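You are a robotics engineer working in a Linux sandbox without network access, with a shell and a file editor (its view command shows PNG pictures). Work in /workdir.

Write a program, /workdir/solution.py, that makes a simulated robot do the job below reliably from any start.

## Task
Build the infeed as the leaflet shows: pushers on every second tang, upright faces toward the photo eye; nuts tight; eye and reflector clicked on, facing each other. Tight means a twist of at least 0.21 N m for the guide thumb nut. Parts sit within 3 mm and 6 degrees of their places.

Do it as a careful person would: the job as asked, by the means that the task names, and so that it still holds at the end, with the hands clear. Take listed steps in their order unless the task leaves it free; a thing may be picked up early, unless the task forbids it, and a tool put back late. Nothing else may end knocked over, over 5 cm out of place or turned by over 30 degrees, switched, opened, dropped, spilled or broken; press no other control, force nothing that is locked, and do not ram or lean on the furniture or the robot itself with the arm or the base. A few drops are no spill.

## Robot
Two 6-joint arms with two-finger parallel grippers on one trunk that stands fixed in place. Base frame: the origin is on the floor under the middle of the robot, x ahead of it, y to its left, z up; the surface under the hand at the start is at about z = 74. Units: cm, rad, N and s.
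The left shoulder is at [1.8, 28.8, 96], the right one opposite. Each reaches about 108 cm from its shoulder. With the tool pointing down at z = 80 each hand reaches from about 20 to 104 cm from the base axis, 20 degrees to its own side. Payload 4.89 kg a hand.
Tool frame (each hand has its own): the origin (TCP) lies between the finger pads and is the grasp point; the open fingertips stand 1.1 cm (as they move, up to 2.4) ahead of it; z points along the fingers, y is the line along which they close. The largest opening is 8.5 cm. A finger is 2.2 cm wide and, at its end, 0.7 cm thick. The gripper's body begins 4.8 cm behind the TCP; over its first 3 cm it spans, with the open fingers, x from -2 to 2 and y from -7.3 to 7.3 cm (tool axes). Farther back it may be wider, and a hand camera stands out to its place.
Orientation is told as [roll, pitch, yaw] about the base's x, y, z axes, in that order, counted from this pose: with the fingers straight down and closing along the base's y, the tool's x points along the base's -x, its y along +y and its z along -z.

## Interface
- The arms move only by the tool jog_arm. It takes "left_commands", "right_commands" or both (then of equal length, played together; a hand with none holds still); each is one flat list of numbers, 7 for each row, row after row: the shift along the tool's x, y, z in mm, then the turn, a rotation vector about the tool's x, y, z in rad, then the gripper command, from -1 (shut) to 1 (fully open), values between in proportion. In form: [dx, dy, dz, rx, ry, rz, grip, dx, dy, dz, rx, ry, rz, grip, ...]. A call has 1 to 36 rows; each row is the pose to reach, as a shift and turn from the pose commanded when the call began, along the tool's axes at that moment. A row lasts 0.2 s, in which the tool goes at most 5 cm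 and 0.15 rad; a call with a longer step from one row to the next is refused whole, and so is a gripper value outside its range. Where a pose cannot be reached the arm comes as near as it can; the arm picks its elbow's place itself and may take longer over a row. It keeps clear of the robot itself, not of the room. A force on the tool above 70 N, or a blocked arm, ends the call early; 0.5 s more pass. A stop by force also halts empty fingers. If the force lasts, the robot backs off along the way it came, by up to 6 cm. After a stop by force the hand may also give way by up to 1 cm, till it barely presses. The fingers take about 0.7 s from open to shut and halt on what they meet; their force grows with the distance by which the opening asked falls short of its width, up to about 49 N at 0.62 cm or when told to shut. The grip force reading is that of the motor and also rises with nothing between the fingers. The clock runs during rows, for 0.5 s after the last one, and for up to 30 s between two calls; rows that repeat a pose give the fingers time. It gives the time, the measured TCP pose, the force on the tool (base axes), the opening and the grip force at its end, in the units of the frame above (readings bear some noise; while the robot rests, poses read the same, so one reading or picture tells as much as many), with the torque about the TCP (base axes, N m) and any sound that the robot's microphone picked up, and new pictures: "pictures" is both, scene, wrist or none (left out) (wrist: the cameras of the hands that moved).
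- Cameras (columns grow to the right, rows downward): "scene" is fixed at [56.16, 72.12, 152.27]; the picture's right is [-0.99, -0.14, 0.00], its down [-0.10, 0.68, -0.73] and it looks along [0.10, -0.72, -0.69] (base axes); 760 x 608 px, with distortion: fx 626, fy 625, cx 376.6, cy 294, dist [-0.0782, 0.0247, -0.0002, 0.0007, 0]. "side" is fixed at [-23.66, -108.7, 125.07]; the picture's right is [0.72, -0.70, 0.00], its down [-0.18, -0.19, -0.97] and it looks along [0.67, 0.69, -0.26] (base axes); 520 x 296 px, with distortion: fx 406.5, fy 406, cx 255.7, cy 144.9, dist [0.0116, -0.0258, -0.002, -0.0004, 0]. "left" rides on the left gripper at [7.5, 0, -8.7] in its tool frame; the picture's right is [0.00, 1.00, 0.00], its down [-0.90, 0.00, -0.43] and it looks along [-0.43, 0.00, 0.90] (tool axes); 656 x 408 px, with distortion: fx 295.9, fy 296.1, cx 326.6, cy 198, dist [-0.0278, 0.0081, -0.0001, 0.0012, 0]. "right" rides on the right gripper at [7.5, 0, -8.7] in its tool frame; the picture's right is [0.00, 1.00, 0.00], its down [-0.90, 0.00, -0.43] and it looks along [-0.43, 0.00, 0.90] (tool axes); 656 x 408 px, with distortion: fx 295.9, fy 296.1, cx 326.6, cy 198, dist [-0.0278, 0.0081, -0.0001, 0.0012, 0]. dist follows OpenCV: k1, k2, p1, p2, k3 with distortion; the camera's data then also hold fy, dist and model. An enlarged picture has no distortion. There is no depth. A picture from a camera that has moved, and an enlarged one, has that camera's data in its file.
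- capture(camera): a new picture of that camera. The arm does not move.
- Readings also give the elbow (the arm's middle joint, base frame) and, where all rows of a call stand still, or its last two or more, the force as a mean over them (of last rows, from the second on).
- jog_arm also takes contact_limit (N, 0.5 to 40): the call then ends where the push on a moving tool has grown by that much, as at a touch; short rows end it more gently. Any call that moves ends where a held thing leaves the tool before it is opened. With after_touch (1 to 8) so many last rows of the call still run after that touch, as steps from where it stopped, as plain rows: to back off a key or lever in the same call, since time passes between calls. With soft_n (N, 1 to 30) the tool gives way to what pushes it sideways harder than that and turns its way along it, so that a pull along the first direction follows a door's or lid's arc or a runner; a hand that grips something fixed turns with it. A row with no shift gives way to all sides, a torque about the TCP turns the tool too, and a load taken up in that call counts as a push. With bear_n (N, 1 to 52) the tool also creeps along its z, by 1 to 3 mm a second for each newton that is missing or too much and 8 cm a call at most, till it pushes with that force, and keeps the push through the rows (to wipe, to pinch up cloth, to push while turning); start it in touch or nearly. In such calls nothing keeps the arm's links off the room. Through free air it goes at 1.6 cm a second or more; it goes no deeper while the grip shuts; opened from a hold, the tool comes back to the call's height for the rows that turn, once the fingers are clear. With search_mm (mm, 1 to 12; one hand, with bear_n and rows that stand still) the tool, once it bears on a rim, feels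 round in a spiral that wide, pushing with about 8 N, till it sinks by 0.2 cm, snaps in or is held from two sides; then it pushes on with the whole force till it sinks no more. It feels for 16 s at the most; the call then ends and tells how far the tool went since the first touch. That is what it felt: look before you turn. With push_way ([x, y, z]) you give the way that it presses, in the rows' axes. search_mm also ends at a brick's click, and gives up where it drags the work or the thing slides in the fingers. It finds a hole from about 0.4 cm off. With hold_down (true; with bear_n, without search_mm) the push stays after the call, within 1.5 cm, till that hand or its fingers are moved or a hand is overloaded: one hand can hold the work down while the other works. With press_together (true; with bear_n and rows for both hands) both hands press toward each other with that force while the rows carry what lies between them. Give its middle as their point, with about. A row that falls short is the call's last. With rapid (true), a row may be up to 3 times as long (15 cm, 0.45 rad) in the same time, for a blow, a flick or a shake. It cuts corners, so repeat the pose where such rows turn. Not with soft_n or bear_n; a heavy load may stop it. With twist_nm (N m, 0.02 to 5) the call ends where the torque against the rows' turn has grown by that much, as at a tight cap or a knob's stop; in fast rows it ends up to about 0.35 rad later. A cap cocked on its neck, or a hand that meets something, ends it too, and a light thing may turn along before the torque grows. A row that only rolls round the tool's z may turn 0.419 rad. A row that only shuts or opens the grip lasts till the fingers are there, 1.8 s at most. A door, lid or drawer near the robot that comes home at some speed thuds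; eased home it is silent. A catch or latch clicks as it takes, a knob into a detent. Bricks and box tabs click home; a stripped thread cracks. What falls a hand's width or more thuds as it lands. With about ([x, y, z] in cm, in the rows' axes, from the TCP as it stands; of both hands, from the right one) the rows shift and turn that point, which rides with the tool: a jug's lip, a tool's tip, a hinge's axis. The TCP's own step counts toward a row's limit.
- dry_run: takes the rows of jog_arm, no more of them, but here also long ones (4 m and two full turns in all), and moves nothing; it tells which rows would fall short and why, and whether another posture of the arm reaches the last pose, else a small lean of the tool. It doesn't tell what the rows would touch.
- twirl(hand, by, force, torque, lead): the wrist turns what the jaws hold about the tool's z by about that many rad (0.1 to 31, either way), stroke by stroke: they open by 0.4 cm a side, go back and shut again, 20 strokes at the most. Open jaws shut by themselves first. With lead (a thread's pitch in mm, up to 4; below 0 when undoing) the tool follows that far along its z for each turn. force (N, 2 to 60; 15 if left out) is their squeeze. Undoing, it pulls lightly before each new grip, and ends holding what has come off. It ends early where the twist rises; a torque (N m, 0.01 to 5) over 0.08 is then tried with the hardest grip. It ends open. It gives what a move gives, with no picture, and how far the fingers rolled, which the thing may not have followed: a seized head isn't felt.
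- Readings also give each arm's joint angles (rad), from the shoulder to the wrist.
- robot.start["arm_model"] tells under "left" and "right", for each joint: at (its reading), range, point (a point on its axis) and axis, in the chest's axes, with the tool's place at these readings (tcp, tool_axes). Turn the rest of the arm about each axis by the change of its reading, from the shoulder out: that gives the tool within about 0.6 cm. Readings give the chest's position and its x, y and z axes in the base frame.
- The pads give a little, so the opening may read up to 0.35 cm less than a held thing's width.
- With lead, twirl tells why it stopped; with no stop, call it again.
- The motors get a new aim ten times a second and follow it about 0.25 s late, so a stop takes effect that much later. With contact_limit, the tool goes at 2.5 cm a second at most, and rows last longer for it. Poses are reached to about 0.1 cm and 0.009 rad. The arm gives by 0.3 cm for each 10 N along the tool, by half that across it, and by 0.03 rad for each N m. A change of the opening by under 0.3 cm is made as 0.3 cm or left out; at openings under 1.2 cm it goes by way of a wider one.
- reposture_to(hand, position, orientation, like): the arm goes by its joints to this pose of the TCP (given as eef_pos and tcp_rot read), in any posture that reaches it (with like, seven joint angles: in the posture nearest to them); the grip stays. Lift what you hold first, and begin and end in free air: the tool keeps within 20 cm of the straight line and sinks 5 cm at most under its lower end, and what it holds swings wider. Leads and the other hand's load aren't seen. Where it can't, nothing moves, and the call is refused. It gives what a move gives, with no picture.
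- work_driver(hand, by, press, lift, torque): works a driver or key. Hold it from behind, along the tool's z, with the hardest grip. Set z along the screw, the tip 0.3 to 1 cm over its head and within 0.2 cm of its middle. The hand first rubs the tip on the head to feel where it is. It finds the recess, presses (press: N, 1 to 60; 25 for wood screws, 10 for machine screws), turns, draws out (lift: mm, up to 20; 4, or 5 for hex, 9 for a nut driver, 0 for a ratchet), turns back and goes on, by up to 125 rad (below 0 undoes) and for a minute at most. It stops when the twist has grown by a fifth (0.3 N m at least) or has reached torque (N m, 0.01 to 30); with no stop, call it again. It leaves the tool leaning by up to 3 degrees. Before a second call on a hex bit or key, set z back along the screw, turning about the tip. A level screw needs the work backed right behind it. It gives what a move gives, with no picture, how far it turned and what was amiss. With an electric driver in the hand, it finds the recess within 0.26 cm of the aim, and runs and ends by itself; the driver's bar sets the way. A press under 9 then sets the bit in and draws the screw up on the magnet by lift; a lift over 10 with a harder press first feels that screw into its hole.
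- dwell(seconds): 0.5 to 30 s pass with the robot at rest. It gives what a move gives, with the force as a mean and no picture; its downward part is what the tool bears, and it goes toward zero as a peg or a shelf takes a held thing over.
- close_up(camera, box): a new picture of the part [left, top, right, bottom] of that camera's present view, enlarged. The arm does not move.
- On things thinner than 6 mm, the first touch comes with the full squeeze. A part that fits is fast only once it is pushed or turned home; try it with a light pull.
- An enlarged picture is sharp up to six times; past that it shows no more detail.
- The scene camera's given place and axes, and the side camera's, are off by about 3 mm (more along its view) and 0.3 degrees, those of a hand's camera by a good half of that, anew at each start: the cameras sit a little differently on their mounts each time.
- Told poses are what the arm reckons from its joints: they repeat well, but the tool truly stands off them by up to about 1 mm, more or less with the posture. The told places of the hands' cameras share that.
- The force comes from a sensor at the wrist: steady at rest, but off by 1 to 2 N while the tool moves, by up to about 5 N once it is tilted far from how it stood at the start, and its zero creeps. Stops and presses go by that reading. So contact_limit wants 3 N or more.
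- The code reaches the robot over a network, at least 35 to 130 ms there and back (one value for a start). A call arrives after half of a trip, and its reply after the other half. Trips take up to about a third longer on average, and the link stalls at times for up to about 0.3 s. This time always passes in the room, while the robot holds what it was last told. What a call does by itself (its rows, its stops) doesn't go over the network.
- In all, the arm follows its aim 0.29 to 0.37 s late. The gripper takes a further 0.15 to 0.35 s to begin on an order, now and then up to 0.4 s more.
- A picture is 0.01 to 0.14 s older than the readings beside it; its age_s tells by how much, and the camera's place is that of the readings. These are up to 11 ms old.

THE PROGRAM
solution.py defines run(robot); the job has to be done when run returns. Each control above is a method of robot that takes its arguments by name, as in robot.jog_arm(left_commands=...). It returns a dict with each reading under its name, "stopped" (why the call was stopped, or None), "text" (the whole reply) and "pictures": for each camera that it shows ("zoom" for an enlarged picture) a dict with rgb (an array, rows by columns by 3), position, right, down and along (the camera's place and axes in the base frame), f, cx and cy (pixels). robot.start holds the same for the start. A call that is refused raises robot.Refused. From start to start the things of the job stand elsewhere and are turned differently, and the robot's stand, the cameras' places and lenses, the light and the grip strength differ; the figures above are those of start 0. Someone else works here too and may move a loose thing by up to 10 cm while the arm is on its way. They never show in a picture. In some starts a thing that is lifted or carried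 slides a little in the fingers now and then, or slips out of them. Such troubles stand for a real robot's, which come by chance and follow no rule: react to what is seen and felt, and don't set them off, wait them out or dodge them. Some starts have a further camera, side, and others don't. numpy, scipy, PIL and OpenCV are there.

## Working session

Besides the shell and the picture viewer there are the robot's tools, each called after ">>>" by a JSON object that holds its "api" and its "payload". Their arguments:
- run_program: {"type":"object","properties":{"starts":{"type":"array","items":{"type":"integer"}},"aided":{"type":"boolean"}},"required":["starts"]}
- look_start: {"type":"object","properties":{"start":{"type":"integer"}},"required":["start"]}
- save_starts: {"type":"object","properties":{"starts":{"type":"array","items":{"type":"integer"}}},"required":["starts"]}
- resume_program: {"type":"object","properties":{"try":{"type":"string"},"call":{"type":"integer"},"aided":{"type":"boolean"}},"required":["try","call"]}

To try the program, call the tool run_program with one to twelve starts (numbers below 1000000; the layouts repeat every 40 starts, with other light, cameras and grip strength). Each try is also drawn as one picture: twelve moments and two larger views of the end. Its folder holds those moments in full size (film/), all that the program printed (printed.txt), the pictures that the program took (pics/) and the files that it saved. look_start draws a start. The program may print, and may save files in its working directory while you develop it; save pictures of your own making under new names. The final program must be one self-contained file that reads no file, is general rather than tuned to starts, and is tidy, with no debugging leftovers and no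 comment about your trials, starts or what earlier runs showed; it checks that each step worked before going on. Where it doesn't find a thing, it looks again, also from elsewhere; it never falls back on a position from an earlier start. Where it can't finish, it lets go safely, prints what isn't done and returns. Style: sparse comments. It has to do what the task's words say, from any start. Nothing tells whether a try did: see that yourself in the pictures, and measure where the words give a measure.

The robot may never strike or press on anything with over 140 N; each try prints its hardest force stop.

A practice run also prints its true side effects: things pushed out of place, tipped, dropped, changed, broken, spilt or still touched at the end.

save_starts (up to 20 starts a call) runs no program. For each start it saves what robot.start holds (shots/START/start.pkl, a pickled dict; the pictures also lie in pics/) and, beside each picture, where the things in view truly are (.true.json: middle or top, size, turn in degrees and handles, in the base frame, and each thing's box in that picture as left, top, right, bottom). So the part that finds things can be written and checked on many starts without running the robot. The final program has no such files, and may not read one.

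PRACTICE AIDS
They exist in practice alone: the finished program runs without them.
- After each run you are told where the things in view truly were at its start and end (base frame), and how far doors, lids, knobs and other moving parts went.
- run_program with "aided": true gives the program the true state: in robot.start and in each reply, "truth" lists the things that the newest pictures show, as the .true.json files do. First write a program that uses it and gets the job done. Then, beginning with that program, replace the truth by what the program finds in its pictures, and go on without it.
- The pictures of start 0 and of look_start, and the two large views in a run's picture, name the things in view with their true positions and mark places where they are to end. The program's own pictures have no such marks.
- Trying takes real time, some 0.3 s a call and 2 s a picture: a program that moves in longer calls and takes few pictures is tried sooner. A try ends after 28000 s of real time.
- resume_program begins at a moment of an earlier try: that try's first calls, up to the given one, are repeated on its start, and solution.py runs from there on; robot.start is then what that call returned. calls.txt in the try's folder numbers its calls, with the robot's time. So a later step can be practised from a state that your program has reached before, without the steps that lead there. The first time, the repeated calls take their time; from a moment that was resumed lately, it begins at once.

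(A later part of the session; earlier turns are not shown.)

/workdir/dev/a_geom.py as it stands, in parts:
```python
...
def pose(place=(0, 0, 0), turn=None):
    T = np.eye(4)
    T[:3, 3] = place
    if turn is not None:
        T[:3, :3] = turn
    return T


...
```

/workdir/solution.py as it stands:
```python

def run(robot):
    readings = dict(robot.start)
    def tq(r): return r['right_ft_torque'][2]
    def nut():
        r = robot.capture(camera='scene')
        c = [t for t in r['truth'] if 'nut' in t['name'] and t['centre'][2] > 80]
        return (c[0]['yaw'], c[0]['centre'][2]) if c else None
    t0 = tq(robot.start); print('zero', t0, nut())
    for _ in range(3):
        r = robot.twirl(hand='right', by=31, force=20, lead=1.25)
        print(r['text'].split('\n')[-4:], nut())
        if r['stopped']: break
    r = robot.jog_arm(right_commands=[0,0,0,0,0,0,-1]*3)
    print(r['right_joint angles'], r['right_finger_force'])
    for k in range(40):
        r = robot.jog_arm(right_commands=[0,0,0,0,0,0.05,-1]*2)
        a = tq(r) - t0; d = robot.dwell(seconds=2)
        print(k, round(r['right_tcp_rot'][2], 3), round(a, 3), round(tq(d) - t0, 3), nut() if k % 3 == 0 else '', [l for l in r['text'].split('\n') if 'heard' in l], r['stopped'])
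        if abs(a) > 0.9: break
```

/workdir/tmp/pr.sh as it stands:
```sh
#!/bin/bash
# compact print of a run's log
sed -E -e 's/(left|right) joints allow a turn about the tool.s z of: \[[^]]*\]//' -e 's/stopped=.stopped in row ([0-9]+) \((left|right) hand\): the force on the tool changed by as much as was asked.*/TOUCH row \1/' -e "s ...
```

```bash
cd /workdir && cat > tmp/tro.sh <<'EOF'
#!/bin/bash
# moves that had a trouble, in full
/workdir/tmp/pr.sh $1 | awk '/MOVE/{if(t)printf "%s",b; b="";t=0} {b=b $0 "\n"} /Trying|Not done|Trace/{t=1} END{if(t)printf "%s",b}' | sed -E 's/; the commanded pose.*//; s/ slide \[0. 0. 0.\]//; s/ +/ /g' | grep -v "twirl\|^LEFT\|TORQUE" | cut -c1-${2:-190}
EOF
chmod +x tmp/tro.sh; for s in 16 10 25 27 7; do echo == $s; tmp/tro.sh 012_start$s; done; tmp/pr.sh 012_start25 | grep MOVE | cut -c1-170; tmp/pr.sh 012_start10 | tail -5 | cut -c1-200
```

```text
== 16
#113 t200 MOVE wear strip left [70.17 42.45 74.59] s1.15 -> [82.47 1.66 78.4 ] final w4.8 open6.4 lean 0,0 cost 0.0
 fit inspect wear strip v[50] d[ 0.04 -0.02 0. ] r[0. 0. 0.] s0.83 n222
 fit take wear strip v[51] d[-0.02 0.01 0. ] r[ 0. 0. -0.] s0.88 n96
 #120 grip 0.0 -> gap 4.8 43.1 F [0. 0.5 0.3]
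 #121 jog_arm {'contact_limit': 15} tcp [70.24 42.4 78.47] F [ 0.2 0.4 -0.8] gap 3.56 stopped='stopped in row 5 (left hand): the held thing left the tool
Trying again: the wear strip did not come up freely
 #122 RECOVER tcp [70.24 42.4 78.47] conveyor [78.97 1.66 78.4 ]
 #124 grip 0.6 -> gap 0.6 0.2 F [ 0.4 0.2 -0.9]
#182 t353 MOVE side guide right [101.7 -33.26 75.03] s1.02 -> [ 62.73 -22.34 74. ] staging w0.4 open2.0 lean 7,0 cost 7.1
 fit inspect side guide v[71] d[0.01 0.08 0. ] r[0. 0. 0.1] s0.78 n378
 fit take side guide v[72] d[0.01 0.06 0. ] r[ 0. 0. -0.1] s0.83 n207
 #188 grip 0.0 -> gap 0.4 40.4 F [-0.4 0.5 0.9]
 #190 jog_arm {} tcp [ 96.51 -32.63 88.92] F [-0.3 -0.1 0.1] gap 0.0 stopped='stopped in row 6 (right hand): the held thing left the tool
Trying again: the right arm was stopped on its way: stopped in row 6 (right hand): the held thing left the tool
 #191 RECOVER tcp [ 96.51 -32.63 88.92] conveyor [78.97 1.66 78.4 ]
 #193 grip 0.6 -> gap 0.6 0.1 F [-0.3 -0.3 -0.4]
#209 t404 MOVE side guide left [ 62.97 -22.34 75.03] s0.98 -> [82.47 1.66 79.59] final w0.4 open2.0 lean 0,0 cost 0.0
 fit inspect side guide v[76] d[-0.02 -0.1 0. ] r[0. 0. 0.1] s0.92 n293
 fit take side guide v[77] d[0.04 0.04 0. ] r[0. 0. 0.2] s0.83 n150
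 #216 grip 0.0 -> gap 0.4 41.1 F [0.9 0. 0.6]
 #217 jog_arm {'contact_limit': 15} tcp [ 61.57 -22.5 80.2 ] F [ 0.7 -0.1 -0.3] gap 0.0 stopped='stopped in row 5 (left hand): the held thing left the tool
Trying again: the side guide did not come up freely
 #218 RECOVER tcp [ 61.57 -22.5 80.2 ] conveyor [78.97 1.66 78.4 ]
 #220 grip 0.6 -> gap 0.6 0.1 F [ 0.4 -0.2 -0.2]
#300 t928 MOVE thumb nut right [ 89.89 -19.53 75.59] s1.12 -> [75.47 -6.84 79.96] final w2.8 open4.4 lean 0,0 cost 0.0
 fit inspect thumb nut v[101, 102] d[0.18 0.05 0. ] r[0. 0. 0.] s0.76 n308
 fit take thumb nut v[103] d[-0.01 0.01 0. ] r[0. 0. 0.] s0.02 n160
Trying again: the thumb nut is not between the fingers
 #307 RECOVER tcp [ 90.06 -19.46 78.41] conveyor [78.97 1.66 78.4 ]
 #309 grip 5.1 -> gap 5.08 0.1 F [-0.7 0.4 0.4]
#371 t3577 MOVE photo eye right [ 56.97 -25.35 75.18] s1.15 -> [ 57.14 -22.25 74. ] staging w3.6 open5.2 lean 45,45 cost 7.4
 fit inspect photo eye v[124, 125] d[-0.01 0.07 0. ] r[-0. -0. 0.8] s0.80 n324
 fit reconsider photo eye v[124, 125] d[0.38 0.01 0. ] r[ 0. -0. -0.1] s0.64 n324
 fit reconsider photo eye v[124, 125] d[ 0.02 -0.37 0. ] r[ 0. -0. 2.1] s0.32 n344
 fit reconsider photo eye v[124, 125] d[ 0. -0. 0.] r[ 0. -0. -0.2] s0.48 n390
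 fit reconsider photo eye v[124, 125] d[0.1 0.39 0. ] r[ 0. 0. -1.1] s0.36 n346
 fit reconsider photo eye v[124, 125] d[0. 0. 0.] r[ 0. 0. -0.2] s0.79 n324
 fit reconsider photo eye v[124, 125] d[0.3 0.39 0. ] r[-0. -0. 0.9] s0.37 n346
 fit reconsider photo eye v[124, 125] d[ 0.38 -0. 0. ] r[ 0. 0. -0.2] s0.50 n390
 fit reconsider photo eye v[124, 125] d[ 0. -0.34 0. ] r[ 0. -0. -3.2] s0.30 n344
 fit reconsider photo eye v[124, 125] d[ 0.15 -0.01 0. ] r[0. 0. 1.3] s0.43 n344
 fit reconsider photo eye v[124, 125] d[-0.05 -0.32 0. ] r[0. 0. 3.1] s0.47 n324
 fit reconsider photo eye v[124, 125] d[ 0.15 -0.06 0. ] r[0. 0. 1.1] s0.39 n336
 fit reconsider photo eye v[124, 125] d[0.33 0.16 0. ] r[0. 0. 2.3] s0.45 n324
 fit reconsider photo eye v[124, 125] d[0.15 0.01 0. ] r[0. 0. 1.3] s0.31 n364
 fit reconsider photo eye v[124, 125] d[-0.01 -0.28 0. ] r[-0. 0. 0.7] s0.44 n388
 fit reconsider photo eye v[124, 125] d[ 0.16 -0.05 0. ] r[-0. -0. 1.1] s0.34 n378
 fit reconsider photo eye v[124, 125] d[0.34 0.16 0. ] r[0. 0. 1.8] s0.33 n388
 fit reconsider photo eye v[124, 125] d[0.19 0.15 0. ] r[-0. -0. -0.3] s0.47 n324
 fit reconsider photo eye v[124, 125] d[-0.1 0.63 0. ] r[ 0. -0. -6.8] s0.27 n404
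 fit reconsider photo eye v[124, 125] d[0.19 0.06 0. ] r[ 0. -0. -0.] s0.40 n272
 fit reconsider photo eye v[124, 125] d[-0.28 -0.51 0. ] r[ 0. -0. 7.6] s0.27 n404
 fit reconsider photo eye v[124, 125] d[ 0.19 -0.08 0. ] r[-0. -0. -0.3] s0.52 n332
 fit reconsider photo eye v[124, 125] d[0.05 0.44 0. ] r[ 0. 0. -9.7] s0.26 n396
 fit reconsider photo eye v[124, 125] d[ 0.19 -0.34 0. ] r[0. 0. 0.3] s0.46 n272
 fit reconsider photo eye v[124, 125] d[0.06 0.43 0. ] r[-0. 0. 10.] s0.25 n396
 fit take photo eye v[126] d[-0.01 0. 0. ] r[ 0. -0. -0.4] s0.84 n126
 #379 grip 0.0 -> gap 3.6 43.8 F [-0.4 0.4 -0.5]
 #381 jog_arm {} tcp [ 56.93 -27.33 88.3 ] F [-0.2 0.1 -0.4] gap 0.48 stopped='stopped in row 5 (right hand): the held thing left the tool
Trying again: the right arm was stopped on its way: stopped in row 5 (right hand): the held thing left the tool
 #382 RECOVER tcp [ 56.93 -27.33 88.3 ] conveyor [78.97 1.66 78.4 ]
 #384 grip 0.6 -> gap 0.6 0.1 F [-0.3 0.2 0. ]
== 10
#263 t3082 MOVE thumb nut right [98.8 -7.03 75.59] s1.00 -> [61.93 -7.33 74. ] staging w2.8 open4.4 lean 24,24 cost 4.7
 fit inspect thumb nut v[98, 99] d[0.07 0.03 0. ] r[0. 0. 0.] s0.85 n192
 fit take thumb nut v[100] d[-0.01 -0.05 0. ] r[0. 0. 0.] s0.10 n114
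Trying again: the thumb nut is not between the fingers
 #271 RECOVER tcp [98.3 -7.44 78.38] conveyor [83.95 1.63 78.4 ]
 #273 grip 5.0 -> gap 5.03 0.1 F [-0.5 -1.2 -0.5]
#322 t3273 MOVE photo eye right [ 66.07 -46.08 75.18] s1.11 -> [ 62.08 -22.24 74. ] staging w3.6 open5.2 lean 45,45 cost 7.6
 fit inspect photo eye v[124, 125] d[0.01 0.04 0. ] r[ 0. -0. -0.1] s0.80 n326
 fit reconsider photo eye v[124, 125] d[-0.18 0.35 0. ] r[-0. 0. 0.] s0.60 n326
 fit reconsider photo eye v[124, 125] d[ 0.39 -0.34 0. ] r[ 0. -0. 0.2] s0.36 n332
 fit reconsider photo eye v[124, 125] d[-0.03 -0. 0. ] r[-0. -0. -0.1] s0.51 n386
 fit reconsider photo eye v[124, 125] d[ 0.71 -0.19 0. ] r[ 0. 0. -5.4] s0.50 n468
 fit reconsider photo eye v[124, 125] d[0. 0. 0.] r[-0. 0. -0.] s0.79 n326
 fit reconsider photo eye v[124, 125] d[-0.6 0.67 0. ] r[-0. 0. -3.1] s0.36 n340
 fit reconsider photo eye v[124, 125] d[-0.06 0.37 0. ] r[-0. 0. 0.] s0.50 n386
 fit reconsider photo eye v[124, 125] d[ 0.5 -0.31 0. ] r[ 0. -0. -0.] s0.40 n332
 fit reconsider photo eye v[124, 125] d[-0.44 0.23 0. ] r[ 0. 0. -5.6] s0.38 n316
 fit reconsider photo eye v[124, 125] d[-0.46 -0.11 0. ] r[0. 0. 1.1] s0.38 n322
 fit reconsider photo eye v[124, 125] d[-0.17 0.2 0. ] r[ 0. 0. -2.5] s0.39 n324
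 fit reconsider photo eye v[124, 125] d[-0.55 0.33 0. ] r[ 0. 0. -2.6] s0.39 n322
 fit reconsider photo eye v[124, 125] d[-0.72 0.04 0. ] r[0. 0. 0.6] s0.32 n380
 fit reconsider photo eye v[124, 125] d[-0.64 -0.12 -0. ] r[-0. -0. 0.5] s0.46 n390
 fit reconsider photo eye v[124, 125] d[-0.6 0.04 0. ] r[ 0. -0. 4.3] s0.36 n468
 fit reconsider photo eye v[124, 125] d[-0.78 -0.01 0. ] r[ 0. 0. 12.4] s0.35 n458
 fit reconsider photo eye v[124, 125] d[-0.2 0.23 0. ] r[-0. 0. -2.3] s0.44 n234
 fit reconsider photo eye v[124, 125] d[ 0.49 -0.13 0. ] r[-0. 0. 0.2] s0.33 n410
 fit reconsider photo eye v[124, 125] d[-0.73 0.05 0. ] r[-0. -0. -0.5] s0.40 n378
 fit reconsider photo eye v[124, 125] d[ 0.4 -0.14 0. ] r[ 0. -0. 0.8] s0.28 n410
 fit reconsider photo eye v[124, 125] d[-0.19 0.48 0. ] r[ -0. 0. -11.1] s0.43 n256
 fit reconsider photo eye v[124, 125] d[-0.46 -0.18 0. ] r[-0. 0. 3.] s0.30 n406
 fit reconsider photo eye v[124, 125] d[-0.32 0.14 -0. ] r[-0. -0. -0.5] s0.41 n380
 fit reconsider photo eye v[124, 125] d[ 0.62 0.4 -0. ] r[ 0. -0. 4.7] s0.27 n404
 fit take photo eye v[126] d[0.02 0.03 0. ] r[ 0. 0. -0.9] s0.65 n110
 #331 grip 0.0 -> gap 3.6 50.5 F [-0.3 0.5 0.3]
 #334 jog_arm {} tcp [ 61.84 -22.94 89.98] F [-0.7 -1. 0.1] gap 0.0 stopped='stopped in row 15 (right hand): the held thing left the tool
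Trying again: the right arm was stopped on its way: stopped in row 15 (right hand): the held thing left the tool
 #335 RECOVER tcp [ 61.84 -22.94 89.98] conveyor [83.95 1.63 78.4 ]
 #337 grip 0.6 -> gap 0.61 0.0 F [-0.8 -0.7 0. ]
== 25
#33 t76 MOVE thumb nut left [96.81 5.62 75.59] s0.89 -> [67.01 1.72 74. ] staging w2.8 open4.4 lean 18,18 cost 6.0
 fit inspect thumb nut v[18, 19] d[0.06 0.01 0. ] r[0. 0. 0.] s0.54 n192
 fit reconsider thumb nut v[18, 19] d[-0.05 -0. 0. ] r[0. 0. 0.] s0.55 n192
 fit reconsider thumb nut v[18, 19] d[-0.05 -0. 0. ] r[0. 0. 0.] s0.55 n192
 fit reconsider thumb nut v[18, 19] d[-0.05 -0. 0. ] r[0. 0. 0.] s0.55 n192
 fit reconsider thumb nut v[18, 19] d[-0.05 -0. 0. ] r[0. 0. 0.] s0.55 n192
 fit reconsider thumb nut v[18, 19] d[-0.54 -0.61 0. ] r[-0. 0. 13.6] s0.26 n336
 fit reconsider thumb nut v[18, 19] d[-0.61 -0.42 0. ] r[ 0. -0. -4.3] s0.25 n322
 fit reconsider thumb nut v[18, 19] d[-0.5 -0.3 0. ] r[ 0. -0. -1.4] s0.34 n208
 fit reconsider thumb nut v[18, 19] d[-0.51 0. 0. ] r[ 0. 0. -2.1] s0.24 n308
 fit reconsider thumb nut v[18, 19] d[-0.2 0.61 0. ] r[-0. -0. -8.3] s0.31 n220
 fit reconsider thumb nut v[18, 19] d[-0.61 0.24 0. ] r[ 0. -0. -3.2] s0.28 n214
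 fit reconsider thumb nut v[18, 19] d[-0.46 -0.63 0. ] r[-0. 0. 1.3] s0.25 n250
 fit reconsider thumb nut v[18, 19] d[-0.55 -0.27 0. ] r[-0. 0. 3.2] s0.28 n246
 fit reconsider thumb nut v[18, 19] d[-0.2 -0.07 0. ] r[0. 0. 0.] s0.33 n258
 fit reconsider thumb nut v[18, 19] d[-0.2 -0.07 0. ] r[0. 0. 0.] s0.33 n258
 fit reconsider thumb nut v[18, 19] d[-0.2 -0.07 0. ] r[0. 0. 0.] s0.33 n258
 fit reconsider thumb nut v[18, 19] d[-0.2 -0.07 0. ] r[0. 0. 0.] s0.33 n258
Trying again: the thumb nut is no longer where it was
 #38 RECOVER tcp [94.38 5.63 86.1 ] conveyor [89.01 1.69 78.4 ]
 #40 grip 8.5 -> gap 8.53 0.0 F [-0.9 0.1 -0.7]
#43 t96 MOVE thumb nut left [96.77 5.7 75.59] s0.86 -> [67.01 1.72 74. ] staging w2.8 open4.4 lean 18,18 cost 6.0
 fit inspect thumb nut v[21, 22] d[ 0.01 -0.07 0. ] r[0. 0. 0.] s0.69 n176
 fit take thumb nut v[23] d[-0.28 0.25 0. ] r[0. 0. 0.] s0.18 n44
Trying again: the thumb nut is not between the fingers
 #50 RECOVER tcp [96.77 5.63 78.55] conveyor [89.01 1.69 78.4 ]
 #52 grip 5.0 -> gap 5.04 0.0 F [-0.9 0.6 -0.1]
== 27
#216 t460 MOVE thumb nut left [87.96 19.19 75.59] s1.05 -> [82.53 13.15 79.96] final w2.8 open4.4 lean 0,0 cost 0.0
 fit inspect thumb nut v[81, 82] d[0.1 0.17 0. ] r[0. 0. 0.] s0.55 n310
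 fit reconsider thumb nut v[81, 82] d[0. 0. 0.] r[0. 0. 0.] s0.55 n310
 fit reconsider thumb nut v[81, 82] d[0. 0. 0.] r[0. 0. 0.] s0.55 n310
 fit reconsider thumb nut v[81, 82] d[0. 0. 0.] r[0. 0. 0.] s0.55 n310
 fit reconsider thumb nut v[81, 82] d[0. 0. 0.] r[0. 0. 0.] s0.55 n310
 fit reconsider thumb nut v[81, 82] d[-0.32 -0.02 0. ] r[-0. 0. -1.1] s0.22 n234
 fit reconsider thumb nut v[81, 82] d[-0.77 -0.05 -0. ] r[-0. 0. -7.2] s0.18 n312
 fit reconsider thumb nut v[81, 82] d[-0.21 0.43 0. ] r[-0. -0. 9.5] s0.22 n302
 fit reconsider thumb nut v[81, 82] d[-0.57 0.03 0. ] r[ 0. -0. 2.1] s0.16 n324
 fit reconsider thumb nut v[81, 82] d[-0.12 -0.24 0. ] r[ 0. -0. 9.3] s0.25 n328
 fit reconsider thumb nut v[81, 82] d[-0.3 -0.24 0. ] r[-0. -0. 8.1] s0.22 n214
 fit reconsider thumb nut v[81, 82] d[-0.71 -0.52 0. ] r[ 0. 0. -7.5] s0.32 n203
 fit reconsider thumb nut v[81, 82] d[-0.28 0.22 0. ] r[-0. 0. -5.9] s0.27 n226
 fit reconsider thumb nut v[81, 82] d[ 0.25 -0.55 0. ] r[0. 0. 0.] s0.23 n354
 fit reconsider thumb nut v[81, 82] d[ 0.25 -0.55 0. ] r[0. 0. 0.] s0.23 n354
 fit reconsider thumb nut v[81, 82] d[ 0.25 -0.55 0. ] r[0. 0. 0.] s0.23 n354
 fit reconsider thumb nut v[81, 82] d[ 0.25 -0.55 0. ] r[0. 0. 0.] s0.23 n354
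Trying again: the thumb nut is no longer where it was
 #220 RECOVER tcp [88. 19.22 86.03] conveyor [79.01 21.65 78.4 ]
 #222 grip 8.5 -> gap 8.51 0.1 F [0.1 1.3 0.1]
== 7
#228 t633 MOVE thumb nut right [70.57 -7.49 75.59] s1.01 -> [75.44 10.16 79.96] final w2.8 open4.4 lean 0,0 cost 0.0
 fit inspect thumb nut v[84, 85] d[-0. 0.1 0. ] r[0. 0. 0.] s0.71 n308
 fit take thumb nut v[86] d[-0.02 0.05 0. ] r[0. 0. 0.] s0.77 n166
 #235 grip 0.0 -> gap 2.81 49.4 F [-0.1 -0.5 0. ]
 fit sight_in_hand thumb nut v[87] d[-0.06 0.05 -0. ] r[-0. 0. 0.] s0.57 n104
 fit sight_in_hand thumb nut v[87] d[-0.15 0.06 0.15] r[-0. -0.2 0. ] s0.61 n102
Trying again: the thumb nut has slid between the fingers
 #239 RECOVER tcp [75.42 10.24 90.14] conveyor [78.97 1.68 78.4 ]
 #243 jog_arm {'contact_limit': 4} tcp [70.58 -7.35 78.51] F [ 0.6 -0.6 0.6] gap 2.81 TOUCH row 9
 #244 grip 4.4 -> gap 4.45 0.1 F [ 0.6 -0.6 0. ]
#33 t76 MOVE thumb nut left [96.81  5.62 75.59] s0.89 -> [67.01  1.72 74.  ] staging w2.8 open4.4 lean 18,18 slide [0. 0. 0.] cost 6.0
#43 t96 MOVE thumb nut left [96.77  5.7  75.59] s0.86 -> [67.01  1.72 74.  ] staging w2.8 open4.4 lean 18,18 slide [0. 0. 0.] cost 6.0
#57 t118 MOVE pusher left [66.77  9.15 76.28] s1.10 -> [89.03 13.12 78.18] final w1.6 open3.2 lean 0,0 slide [0. 0. 0.] cost 0.0
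#76 t152 MOVE pusher right [ 72.16 -12.32  76.28] s1.11 -> [89.   -9.74 78.18] final w1.6 open3.2 lean 0,0 slide [0. 0. 0.] cost 0.0
#96 t185 MOVE pusher left [ 72.1  -18.26  76.28] s1.10 -> [89.02  5.5  78.18] final w1.6 open3.2 lean 0,0 slide [0. 0. 0.] cost 0.5
#117 t222 MOVE pusher right [74.1   8.6  76.28] s1.18 -> [89.01 -2.12 78.18] final w1.6 open3.2 lean 8,8 slide [0. 0. 0.] cost 1.5
#137 t256 MOVE wear strip left [79.38 44.26 74.59] s1.01 -> [85.51  1.69 78.4 ] final w4.8 open6.4 lean 0,0 slide [0. 0. 0.] cost 0.0
#155 t288 MOVE wear strip left [83.95 23.7  74.59] s0.95 -> [92.51  1.68 78.4 ] final w4.8 open6.4 lean 18,18 slide [0. 0. 0.] cost 5.0
#172 t351 MOVE side guide right [ 89.88 -31.17  75.03] s0.98 -> [85.51  1.69 79.59] final w0.4 open2.0 lean 4,4 slide [0. 0. 0.] cost 1.4
#190 t380 MOVE side guide right [ 91.26 -23.12  75.03] s1.10 -> [92.51  1.68 79.59] final w0.4 open2.0 lean 24,24 slide [0. 0. 0.] cost 4.3
LEFT -0.05
   #423 grip 4.0 -> gap 4.08 0.1 F [-0.9  0.   0.3]
     fit seen_conveyor conveyor v[153] d[ 0.06  0.01 -0.04] r[0. 0. 0.] s0.67 n376
     fit check_place reflector v[154] d[-0.    0.03  0.14] r[0. 0. 0.] s0.91 n120
real time 3493 cpu 295
```

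```bash
cd /workdir && ls -la . dev tmp runs | head -120 && wc -l dev/*.py && cat tmp/mk.sh
```

```text
.:
total 36
drwxr-xr-x  8 agent agent 4096 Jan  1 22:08 .
drwxr-xr-x 22 root  root  4096 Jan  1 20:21 ..
drwxr-xr-x  2 agent agent 4096 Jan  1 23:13 dev
-rw-r--r--  1 agent agent    0 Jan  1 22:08 log.txt
drwxr-xr-x  2 agent agent 4096 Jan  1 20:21 pics
drwxr-xr-x 43 agent agent 4096 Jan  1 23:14 runs
drwxr-xr-x 42 agent agent 4096 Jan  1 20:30 shots
-rw-r--r--  1 agent agent  985 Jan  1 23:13 solution.py
drwxr-xr-x  3 agent agent 4096 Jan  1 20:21 start0
drwxr-xr-x  2 agent agent 4096 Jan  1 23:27 tmp

dev:
total 124
drwxr-xr-x 2 agent agent  4096 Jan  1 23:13 .
drwxr-xr-x 8 agent agent  4096 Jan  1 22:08 ..
-rw-r--r-- 1 agent agent  1636 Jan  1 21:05 a_geom.py
-rw-r--r-- 1 agent agent  4251 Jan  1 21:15 b_shape.py
-rw-r--r-- 1 agent agent  2340 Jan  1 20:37 base0.py
-rw-r--r-- 1 agent agent  6324 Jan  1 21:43 c_parts.py
-rw-r--r-- 1 agent agent  1965 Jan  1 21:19 d_kin.py
-rw-r--r-- 1 agent agent 10087 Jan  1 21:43 e_fit.py
-rw-r--r-- 1 agent agent 17635 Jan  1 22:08 f_scene.py
-rw-r--r-- 1 agent agent  4418 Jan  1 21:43 g_robot.py
-rw-r--r-- 1 agent agent 12976 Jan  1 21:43 h_plan.py
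-rw-r--r-- 1 agent agent 15869 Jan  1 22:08 i_task.py
-rw-r--r-- 1 agent agent  2171 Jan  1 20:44 x_explore.py
-rw-r--r-- 1 agent agent   985 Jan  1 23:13 x_torque.py
-rw-r--r-- 1 agent agent  4669 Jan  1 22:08 z_debug.py

runs:
total 172
drwxr-xr-x 43 agent agent 4096 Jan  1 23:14 .
drwxr-xr-x  8 agent agent 4096 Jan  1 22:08 ..
drwxr-xr-x  3 agent agent 4096 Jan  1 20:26 002_start1
drwxr-xr-x  4 agent agent 4096 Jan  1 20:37 004_start0
drwxr-xr-x  4 agent agent 4096 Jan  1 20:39 005_start0
drwxr-xr-x  4 agent agent 4096 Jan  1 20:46 006_start0
drwxr-xr-x  4 agent agent 4096 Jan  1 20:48 007_start0
drwxr-xr-x  4 agent agent 4096 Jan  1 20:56 008_start16
drwxr-xr-x  4 agent agent 4096 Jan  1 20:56 008_start17
drwxr-xr-x  4 agent agent 4096 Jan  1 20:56 008_start19
drwxr-xr-x  4 agent agent 4096 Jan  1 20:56 008_start25
drwxr-xr-x  4 agent agent 4096 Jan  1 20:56 008_start27
drwxr-xr-x  4 agent agent 4096 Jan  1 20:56 008_start5
drwxr-xr-x  4 agent agent 4096 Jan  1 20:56 008_start6
drwxr-xr-x  4 agent agent 4096 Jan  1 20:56 008_start9
drwxr-xr-x  4 agent agent 4096 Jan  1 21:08 009_start13
drwxr-xr-x  4 agent agent 4096 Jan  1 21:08 009_start16
drwxr-xr-x  4 agent agent 4096 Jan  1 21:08 009_start17
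drwxr-xr-x  4 agent agent 4096 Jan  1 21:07 009_start19
drwxr-xr-x  4 agent agent 4096 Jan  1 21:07 009_start25
drwxr-xr-x  4 agent agent 4096 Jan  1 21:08 009_start27
drwxr-xr-x  4 agent agent 4096 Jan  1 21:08 009_start32
drwxr-xr-x  4 agent agent 4096 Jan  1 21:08 009_start5
drwxr-xr-x  4 agent agent 4096 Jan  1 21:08 009_start6
drwxr-xr-x  4 agent agent 4096 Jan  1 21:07 009_start9
drwxr-xr-x  4 agent agent 4096 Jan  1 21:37 010_start0
drwxr-xr-x  4 agent agent 4096 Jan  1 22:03 011_start0
drwxr-xr-x  4 agent agent 4096 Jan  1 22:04 011_start13
drwxr-xr-x  4 agent agent 4096 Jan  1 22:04 011_start5
drwxr-xr-x  4 agent agent 4096 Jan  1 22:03 011_start6
drwxr-xr-x  4 agent agent 4096 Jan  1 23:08 012_start1
drwxr-xr-x  4 agent agent 4096 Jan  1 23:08 012_start10
drwxr-xr-x  4 agent agent 4096 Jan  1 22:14 012_start11
drwxr-xr-x  4 agent agent 4096 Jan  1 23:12 012_start16
drwxr-xr-x  4 agent agent 4096 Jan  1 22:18 012_start17
drwxr-xr-x  4 agent agent 4096 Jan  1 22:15 012_start19
drwxr-xr-x  4 agent agent 4096 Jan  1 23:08 012_start2
drwxr-xr-x  4 agent agent 4096 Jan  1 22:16 012_start25
drwxr-xr-x  4 agent agent 4096 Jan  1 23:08 012_start27
drwxr-xr-x  4 agent agent 4096 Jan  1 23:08 012_start7
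drwxr-xr-x  4 agent agent 4096 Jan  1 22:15 012_start8
drwxr-xr-x  4 agent agent 4096 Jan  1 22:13 012_start9
drwxr-xr-x  4 agent agent 4096 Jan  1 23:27 013_start0

tmp:
total 22488
drwxr-xr-x 2 agent agent    4096 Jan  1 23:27 .
drwxr-xr-x 8 agent agent    4096 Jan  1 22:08 ..
-rw-r--r-- 1 agent agent 1845628 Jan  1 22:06 a.png
-rw-r--r-- 1 agent agent  826489 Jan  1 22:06 b.png
-rw-r--r-- 1 agent agent 2572453 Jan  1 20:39 c.png
-rw-r--r-- 1 agent agent     879 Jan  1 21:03 cal.py
-rw-r--r-- 1 agent agent    2542 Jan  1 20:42 conv.pkl
-rw-r--r-- 1 agent agent    1376 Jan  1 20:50 convfit.pkl
-rw-r--r-- 1 agent agent    1450 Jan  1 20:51 convfit2.pkl
-rw-r--r-- 1 agent agent    1588 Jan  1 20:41 convrange.py
-rw-r--r-- 1 agent agent     714 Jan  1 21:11 crop.py
-rw-r--r-- 1 agent agent     731 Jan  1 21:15 d2.py
-rw-r--r-- 1 agent agent     827 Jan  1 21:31 d3.py
-rw-r--r-- 1 agent agent     604 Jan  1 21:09 det.py
-rw-r--r-- 1 agent agent    4509 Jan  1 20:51 dims.py
-rw-r--r-- 1 agent agent    3083 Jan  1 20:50 dims2.py
-rw-r--r-- 1 agent agent    1315 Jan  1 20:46 g.py
-rw-r--r-- 1 agent agent     754 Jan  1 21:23 g2.py
-rw-r--r-- 1 agent agent     774 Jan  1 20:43 k.py
-rw-r--r-- 1 agent agent  228867 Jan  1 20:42 lay.png
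-rw-r--r-- 1 agent agent 2808167 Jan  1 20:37 leafm.png
-rw-r--r-- 1 agent agent    2190 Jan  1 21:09 lib.py
-rw-r--r-- 1 agent agent     839 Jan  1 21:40 logv.py
-rw-r--r-- 1 agent agent 2891391 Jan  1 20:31 m0.png
-rw-r--r-- 1 agent agent 3015362 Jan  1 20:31 m16.png
-rw-r--r-- 1 agent agent 2974421 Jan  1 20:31 m24.png
-rw-r--r-- 1 agent agent 2868522 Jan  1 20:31 m32.png
-rw-r--r-- 1 agent agent 2829511 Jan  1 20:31 m8.png
-rwxr-xr-x 1 agent agent     102 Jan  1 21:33 mk.sh
-rw-r--r-- 1 agent agent     677 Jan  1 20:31 mont.py
-rw-r--r-- 1 agent agent    1991 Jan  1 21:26 o1
-rw-r--r-- 1 agent agent    2208 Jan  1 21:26 o2
-rw-r--r-- 1 agent agent    1229 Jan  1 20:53 orth.py
-rw-r--r-- 1 agent agent     952 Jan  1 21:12 ortho.py
-rw-r--r-- 1 agent agent    2662 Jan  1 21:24 plan.py
-rw-r--r-- 1 agent agent    1179 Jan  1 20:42 plot.py
-rwxr-xr-x 1 agent agent     353 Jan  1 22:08 pr.sh
-rw-r--r-- 1 agent agent    1631 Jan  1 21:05 run_survey.py
-rw-r--r-- 1 agent agent     317 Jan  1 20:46 show.py
-rw-r--r-- 1 agent agent     617 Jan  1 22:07 stat.py
-rw-r--r-- 1 agent agent     704 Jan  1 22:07 t1.py
   77 dev/a_geom.py
   82 dev/b_shape.py
   48 dev/base0.py
  131 dev/c_parts.py
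   41 dev/d_kin.py
  199 dev/e_fit.py
  312 dev/f_scene.py
  100 dev/g_robot.py
  242 dev/h_plan.py
  328 dev/i_task.py
   39 dev/x_explore.py
   20 dev/x_torque.py
   82 dev/z_debug.py
 1701 total
#!/bin/bash
cd /workdir; cat dev/[a-i]_*.py dev/z_debug.py > solution.py; python -c "import solution"
```

```bash
cd /workdir && cat dev/i_task.py
```

```text
# ---------------------------------------------------------------- the job

LEAD_IN = {PUSHER: 1.63, STRIP: 2.6, GUIDE: 1.41, NUT: 1.04, EYE: 1.24, REFLECTOR: 1.24}
SEATED = {PUSHER: 0.3, STRIP: 0.3, GUIDE: 0.3, NUT: 1.5, EYE: 0.8, REFLECTOR: 0.8}
THREAD_PITCH = 1.25
NUT_TORQUE = 0.35


class Job:
    def __init__(self, robot):
        readings = dict(robot.start)
        self.arms = [Arm(robot, hand, readings) for hand in HANDS]
        self.scene = Scene()
        self.busy = set(self.arms)
        self.lost_at = None

    # ---- moving

    def travel(self, arm, goal, load=None):
        """Goes to a pose over the top of everything on the bench and clear of the leaflet."""
        for other in self.busy - {arm}:
            self.park(other)
        self.busy.add(arm)
        self.fly(arm, goal, load)

    def park(self, arm):
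        self.busy.discard(arm)
        self.fly(arm, pose((52, arm.side * 55, 104), tool_turn(0)))

    def fly(self, arm, goal, load=None):
        bodies = [(gripper_shape(round(max(arm.gap, arm.opening), 1)), np.eye(4))] + ([load] if load else [])
        tall = self.scene.leaflet is not None and Room([(LEAFLET, self.scene.leaflet), (SURROUNDINGS, self.scene.conveyor)])

        def safe(T):
            lowest = min(apply(T @ H, shape.corners)[:, 2].min() for shape, H in bodies) - 1.0 * bool(load)
            T = arm.within_reach(shifted(T, Z * max(SAFE - lowest, 0)), 0.3)
            for _ in range(30 if tall else 0):
                if min(tall.clearance(shape, T @ H) for shape, H in bodies) > 0.9:
                    break
                T = shifted(T, -0.7 * X)
            return T

        start = safe(arm.aim)
        rise = [arm.within_reach(shifted(arm.aim, up * Z), 0.1) for up in np.arange(2.5, start[2, 3] - arm.aim[2, 3], 2.5)]
        stopped = arm.move(*rise, start, *map(safe, arm.line(start, safe(goal), 4.2)), step=4.8, hold=1)
        if stopped:
            raise Trouble(f"the {arm.hand} arm was stopped on its way: {stopped}")

    def retreat(self, arm):
        """Draws the open fingers back along their length."""
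        arm.move(*(arm.within_reach(backed(arm.aim, by), 0.1) for by in (2.5, 5, 7.5)))

    # ---- looking

    def survey(self):
        scene, views = self.scene, {arm: [] for arm in self.arms}
        for spots in (((76, 58), (80, 32), (76, 8)), ((66, 44), (70, 18), (66, -6))):
            for arm in self.arms:
                for x, y in spots:
                    self.travel(arm, pose((x, arm.side * y, 104), tool_turn(-arm.side * np.pi / 2)))
                    views[arm].append(arm.view())
            if scene.find_conveyor(sum(views.values(), [])):
                break
        else:
            raise Trouble("the conveyor was not found")
        scene.find_leaflet(sum(views.values(), []))
        places = [self.calibrate(arm, views[arm]) for arm in self.arms[::-1]]
        scene.conveyor = pose(np.mean(places, 0)[:3, 3], rot(Z * np.mean([heading(T[:, 0]) for T in places])))
        scene.find_leaflet(sum(views.values(), []))
        scene.observe(sum(views.values(), []))

    def calibrate(self, arm, views):
        conveyor = self.scene.conveyor
        for height in (15, 13, 17):
            looks = []
            for way in (arm.side, -arm.side):
                self.travel(arm, pose(apply(conveyor, (1.7 - 3 * way, 0, height)), tool_turn(-way * np.pi / 2)))
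                ends = (apply(conveyor, rectangle(x, 0, 1, 5, 5)) for x in (-9, 12))
                looks.append([arm.view()] + [arm.view(end, 0) for end in ends])
            arm.correction, T, score = calibrate(looks, CONVEYOR, conveyor)
            if score > 0.6:
                views += [look[0] for look in looks]
                for view in views:
                    view.T = view.told @ arm.correction
                return T
        raise Trouble(f"the {arm.hand} camera could not be set against the conveyor")

    def search(self, kind):
        """Looks over the bench from close by until all parts of a sort are known, first where one was lost."""
        scene = self.scene
        spots = [apply(scene.conveyor, (x, y, 0)) for x in (-8, 10, 28, 48, -28, -48) for y in (-15, 9)]
        if self.lost_at is not None:
            spots.sort(key=lambda spot: np.linalg.norm(spot - self.lost_at))
            spots = [self.lost_at, self.lost_at + 7 * X, self.lost_at - 7 * X] + spots
        views = []
        for spot in spots:
            arm = min(self.arms, key=lambda arm: np.linalg.norm(arm.kin.base - spot) - 8 * (arm in self.busy))
            arm.opening = OPEN
            self.travel(arm, pose((*spot[:2], TABLE + 19), tool_turn(-arm.side * np.pi / 2)))
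            views = views[-2:] + [arm.view()]
            scene.observe(views, fallen=True)
            if not scene.lacks(kind):
                return

    def close_view(self, arm, kind, T):
        return arm.view(None if kind.long else apply(T, kind.shape.corners), 1.2)

    def inspect(self, arm, part):
        """Measures a loose part from above, and what lies round it. False if it lies otherwise than was thought."""
        scene, kind = self.scene, part.kind
        scene.loose.remove(part)
        views = [arm.view()]
        if not kind.long:
            views.append(self.close_view(arm, kind, part.T))
        found = first = scene.settle(views, part, 0.8 if kind.long else 0.5, scene.bodies())
        if kind in (EYE, REFLECTOR) or found.score < 0.95 and not kind.long:
            found = scene.reconsider(views, found if found.score else part, scene.bodies())
        if found.score < 0.85:
            raise Trouble(f"the {kind.name} is no longer where it was")
        scene.built.append(found)
        scene.observe(views[:1])
        scene.built.remove(found)
        part.T, part.score = found.T, found.score
        scene.loose.append(part)
        return np.linalg.norm(rotvec(inv(first.T) @ found.T)) < 0.3

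    def sight_in_hand(self, arm, kind, H):
        """The pose of the held part in the tool's frame; it may have slid along the pads."""
        views, others = [self.close_view(arm, kind, arm.tool @ H)], self.scene.bodies()
        frame, swing = arm.tool @ pose((0, 0, finger_reach(arm.gap) - 0.8)), 0.015 * kind.long
        T, score, _ = fit(views, kind.shape, arm.tool @ H, (0.2, 0.12, 0, 0, 0, swing), others, frame)
        if score < 0.7 or kind.long:
            slid, slid_score, _ = fit(views, kind.shape, arm.tool @ H, (0.4, 0.12, 0.4, 0, 0.12, swing), others, frame)
            if slid_score > score + 0.08:
                T, score = slid, slid_score
        if score < 0.58:
            raise Trouble(f"the {kind.name} has slid between the fingers")
        return inv(arm.tool) @ T

    def seen_conveyor(self, view, others):
        """The shift that brings the known scene onto a picture; it makes up for the arm's own small errors."""
        scene = self.scene
        others = others + [part.body for part in scene.built + scene.loose]
        seen, score, _ = fit([view], CONVEYOR, scene.conveyor, (0.2, 0.2, 0.1, 0, 0, 0), others)
        return seen @ inv(scene.conveyor) if score > 0.5 else np.eye(4)

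    def check_place(self, arm, kind, place):
        view = arm.view()
        place = self.seen_conveyor(view, [(kind.shape, place)]) @ place
        views = [view] if kind.long else [self.close_view(arm, kind, place)]
        if fit(views, kind.shape, place, (0.1, 0.1, 0.3, 0, 0, 0.01 * kind.long), self.scene.bodies())[1] < 0.55:
            raise Trouble(f"the {kind.name} is not seen on its place")

    # ---- handling

    def take(self, move):
        """Looks at the part from close by and grips it. Gives the move as it then stands."""
        arm, part, scene = move.arm, move.part, self.scene
        kind, tool = part.kind, move.pick.tools[move.index]
        arm.opening = OPEN
        self.travel(arm, backed(tool, min((SAFE - tool[2, 3] + 1.5) / -tool[2, 2], 12)))
        move = self.inspect(arm, part) and Planner(scene, self.arms, part).renewed(move)
        if not move:
            return None
        scene.loose.remove(part)
        tool = move.pick.tools[move.index]
        arm.move(arm.within_reach(backed(tool, 7), 0.1), opening=move.opening, hold=3)
        if arm.move(arm.within_reach(backed(tool, 3.5), 0.1), tool, step=1.0, hold=1, contact_limit=8):
            raise Trouble(f"the fingers met something on the way to the {kind.name}")
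        freedom = (0.25, 0.25, 0, 0, 0, 0.25 / kind.shape.radius * (not kind.turned))
        seen, score, _ = fit([self.close_view(arm, kind, part.T)], kind.shape, part.T, freedom, scene.bodies())
        if score < 0.5:
            raise Trouble(f"the {kind.name} is not between the fingers")
        arm.grip(0)
        if not max(move.width - 0.45, 0.04) < arm.gap < move.width + 0.3 + move.pick.slack:
            raise Trouble(f"the {kind.name} is not held as it should be")
        error = (inv(arm.tool) @ seen @ inv(part.T) @ tool)[:3, 3]
        move.H = pose(error * [1, 0, 1]) @ inv(move.grasp)
        return move

    def bring(self, move):
        """Lifts the part and holds it over its place."""
        arm, kind = move.arm, move.part.kind
        clear = [shifted(arm.aim, move.slide * t + up * Z) for t, up in ((0, 0.3), (1, 0.3), (1, 3))]
        if arm.move(*clear, step=1.0, contact_limit=15):
            raise Trouble(f"the {kind.name} did not come up freely")
        self.fly(arm, move.place.held @ move.grasp, (kind.shape, move.H))

    def set_down(self, move, held, T, release):
        """Lowers the held part till it bears on the bench."""
        arm, part = move.arm, move.part
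        tool = held @ inv(move.H)
        stages = [arm.within_reach(shifted(tool, up * Z), 0.1) for up in (6, 3, 1.2)]
        if not arm.move(*stages, step=1.0, contact_limit=6):
            arm.move(shifted(tool, -0.6 * Z), step=0.2, contact_limit=4)
        part.T = T
        self.scene.loose.append(part)
        self.let_go(arm, release)

    def let_go(self, arm, opening):
        arm.grip(opening)
        self.retreat(arm)

    def line_up(self, move, H, height):
        """Holds the part so high over its place, by what the camera sees of both. Gives the tool's pose at the place."""
        arm, kind = move.arm, move.part.kind
        tool = move.place.held @ inv(H)
        for _ in range(3):
            if arm.move(arm.within_reach(shifted(tool, height * Z), 0.1), step=1.0, hold=1, contact_limit=8):
                raise Trouble(f"the {kind.name} met something over its place")
            H = self.sight_in_hand(arm, kind, move.H)
            before, tool = tool, self.seen_conveyor(arm.view(), [(kind.shape, arm.tool @ H)]) @ move.place.held @ inv(H)
            if np.abs(apply(tool @ H, kind.shape.corners) - apply(before @ H, kind.shape.corners)).max() < 0.35:
                break
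        arm.move(arm.within_reach(shifted(tool, (height - 0.3) * Z), 0.1), step=0.5, hold=1, contact_limit=8)
        return tool

    def insert(self, move):
        """Lowers the part onto its tang, studs or peg. Gives the tool's pose for the part's place."""
        arm, kind = move.arm, move.part.kind
        mouth = move.place.T[2, 3] + LEAD_IN[kind] - move.place.held[2, 3]
        for _ in range(3):
            tool = self.line_up(move, self.sight_in_hand(arm, kind, move.H), mouth + 0.7)
            arm.move(shifted(tool, -0.15 * Z * (kind is not STRIP)), step=0.2, contact_limit=8)
            if arm.tool[2, 3] - tool[2, 3] > SEATED[kind]:
                arm.move(hold=10, bear_n=10, search_mm=4, push_way=list(map(float, -arm.tool[2, :3])))
            if arm.tool[2, 3] - tool[2, 3] < SEATED[kind]:
                return tool
            arm.move(arm.within_reach(shifted(arm.aim, (mouth + 1.5) * Z), 0.1), step=1.0, hold=1)
        raise Trouble(f"the {kind.name} does not go onto its place")

    def screw_down(self, arm):
        for _ in range(6):
            reply = arm.call("twirl", hand=arm.hand, by=31, force=20, torque=NUT_TORQUE, lead=THREAD_PITCH)
            if reply["stopped"]:
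                break

    def build_in(self, move):
        arm, part, kind = move.arm, move.part, move.part.kind
        tool = self.insert(move)
        print("LEFT", arm.tool[2, 3] - tool[2, 3])
        if kind is NUT:
            self.screw_down(arm)
            print("LEFT", arm.tool[2, 3] - tool[2, 3])
        elif kind in (EYE, REFLECTOR):
            arm.move(hold=15, bear_n=48, push_way=list(map(float, -arm.tool[2, :3])))
            print("LEFT", arm.tool[2, 3] - tool[2, 3])
        self.let_go(arm, move.release)
        self.check_place(arm, kind, move.place.T)
        part.T = move.place.T
        self.scene.built.append(part)

    def recover(self, move):
        """Puts the part back where it lay if it is still held, and frees the hand."""
        arm, part = move.arm, move.part
        self.lost_at = arm.tool[:3, 3]
        arm.move(hold=3)
        if arm.opening or arm.gap < 0.1 or move.H is None:
            self.let_go(arm, max(arm.opening, min(arm.gap + 0.6, OPEN)))
            return
        held = shifted(move.pick.held, move.slide)
        self.fly(arm, held @ move.grasp, (part.kind.shape, move.H))
        self.lost_at = held[:3, 3]
        self.set_down(move, held, shifted(move.pick.T, move.slide), move.opening)

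    def carry_out(self, move):
        try:
            taken = self.take(move)
            if taken:
                move = taken
                self.bring(move)
                if move.place.final:
                    self.build_in(move)
                else:
                    self.set_down(move, move.place.held, move.place.T, move.release)
        except Trouble as trouble:
            print("Trying again:", trouble)
            self.recover(move)
            self.search(move.part.kind)

    # ---- the order of work

    def open_places(self, kind):
        return [T for T in places_for(kind, self.scene.conveyor)
                if all(part.kind is not kind or np.linalg.norm((part.T - T)[:3, 3]) > 1 for part in self.scene.built)]

    def shut_in(self, part):
        """Whether the finished infeed would leave no way to take this part."""
        scene = self.scene
        finished = [(kind.shape, T) for kind in KIT for T in places_for(kind, scene.conveyor)]
        planner = Planner(scene, self.arms, part, bodies=finished + [(CONVEYOR, scene.conveyor)])
        return not planner.cheapest(planner.pick, [planner.pick])

    def next_move(self, kind):
        scene = self.scene
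        for part in scene.loose:
            if part.kind is not PUSHER and np.linalg.norm(apply(inv(scene.conveyor), part.middle)[:2] / [24, 13]) < 1 \
                    and self.shut_in(part):
                planner = Planner(scene, self.arms, part, self.open_places(part.kind))
                move = planner.staged(planner.pick, min(part.kind.rest(part.T)[1], 1))
                if move:
                    return move
        planners = [Planner(scene, self.arms, part, self.open_places(kind)) for part in scene.loose if part.kind is kind]
        moves = [move for move in map(Planner.direct, planners) if move and move.cost < STAGING_COST]
        moves = moves or list(filter(None, map(Planner.best, planners)))
        return min(moves, key=lambda move: move.cost + 0.4 * (move.arm not in self.busy), default=None)

    def build(self):
        self.survey()
        for kind in KIT:
            for _ in range(4 * KIT[kind] + 6):
                if not self.open_places(kind):
                    break
                move = self.next_move(kind)
                if move:
                    self.carry_out(move)
                else:
                    self.search(kind)


def run(robot):
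    job = Job(robot)
    try:
        job.build()
    except Trouble as trouble:
        print("Not done:", trouble)
    for arm in list(job.busy):
        job.park(arm)
```

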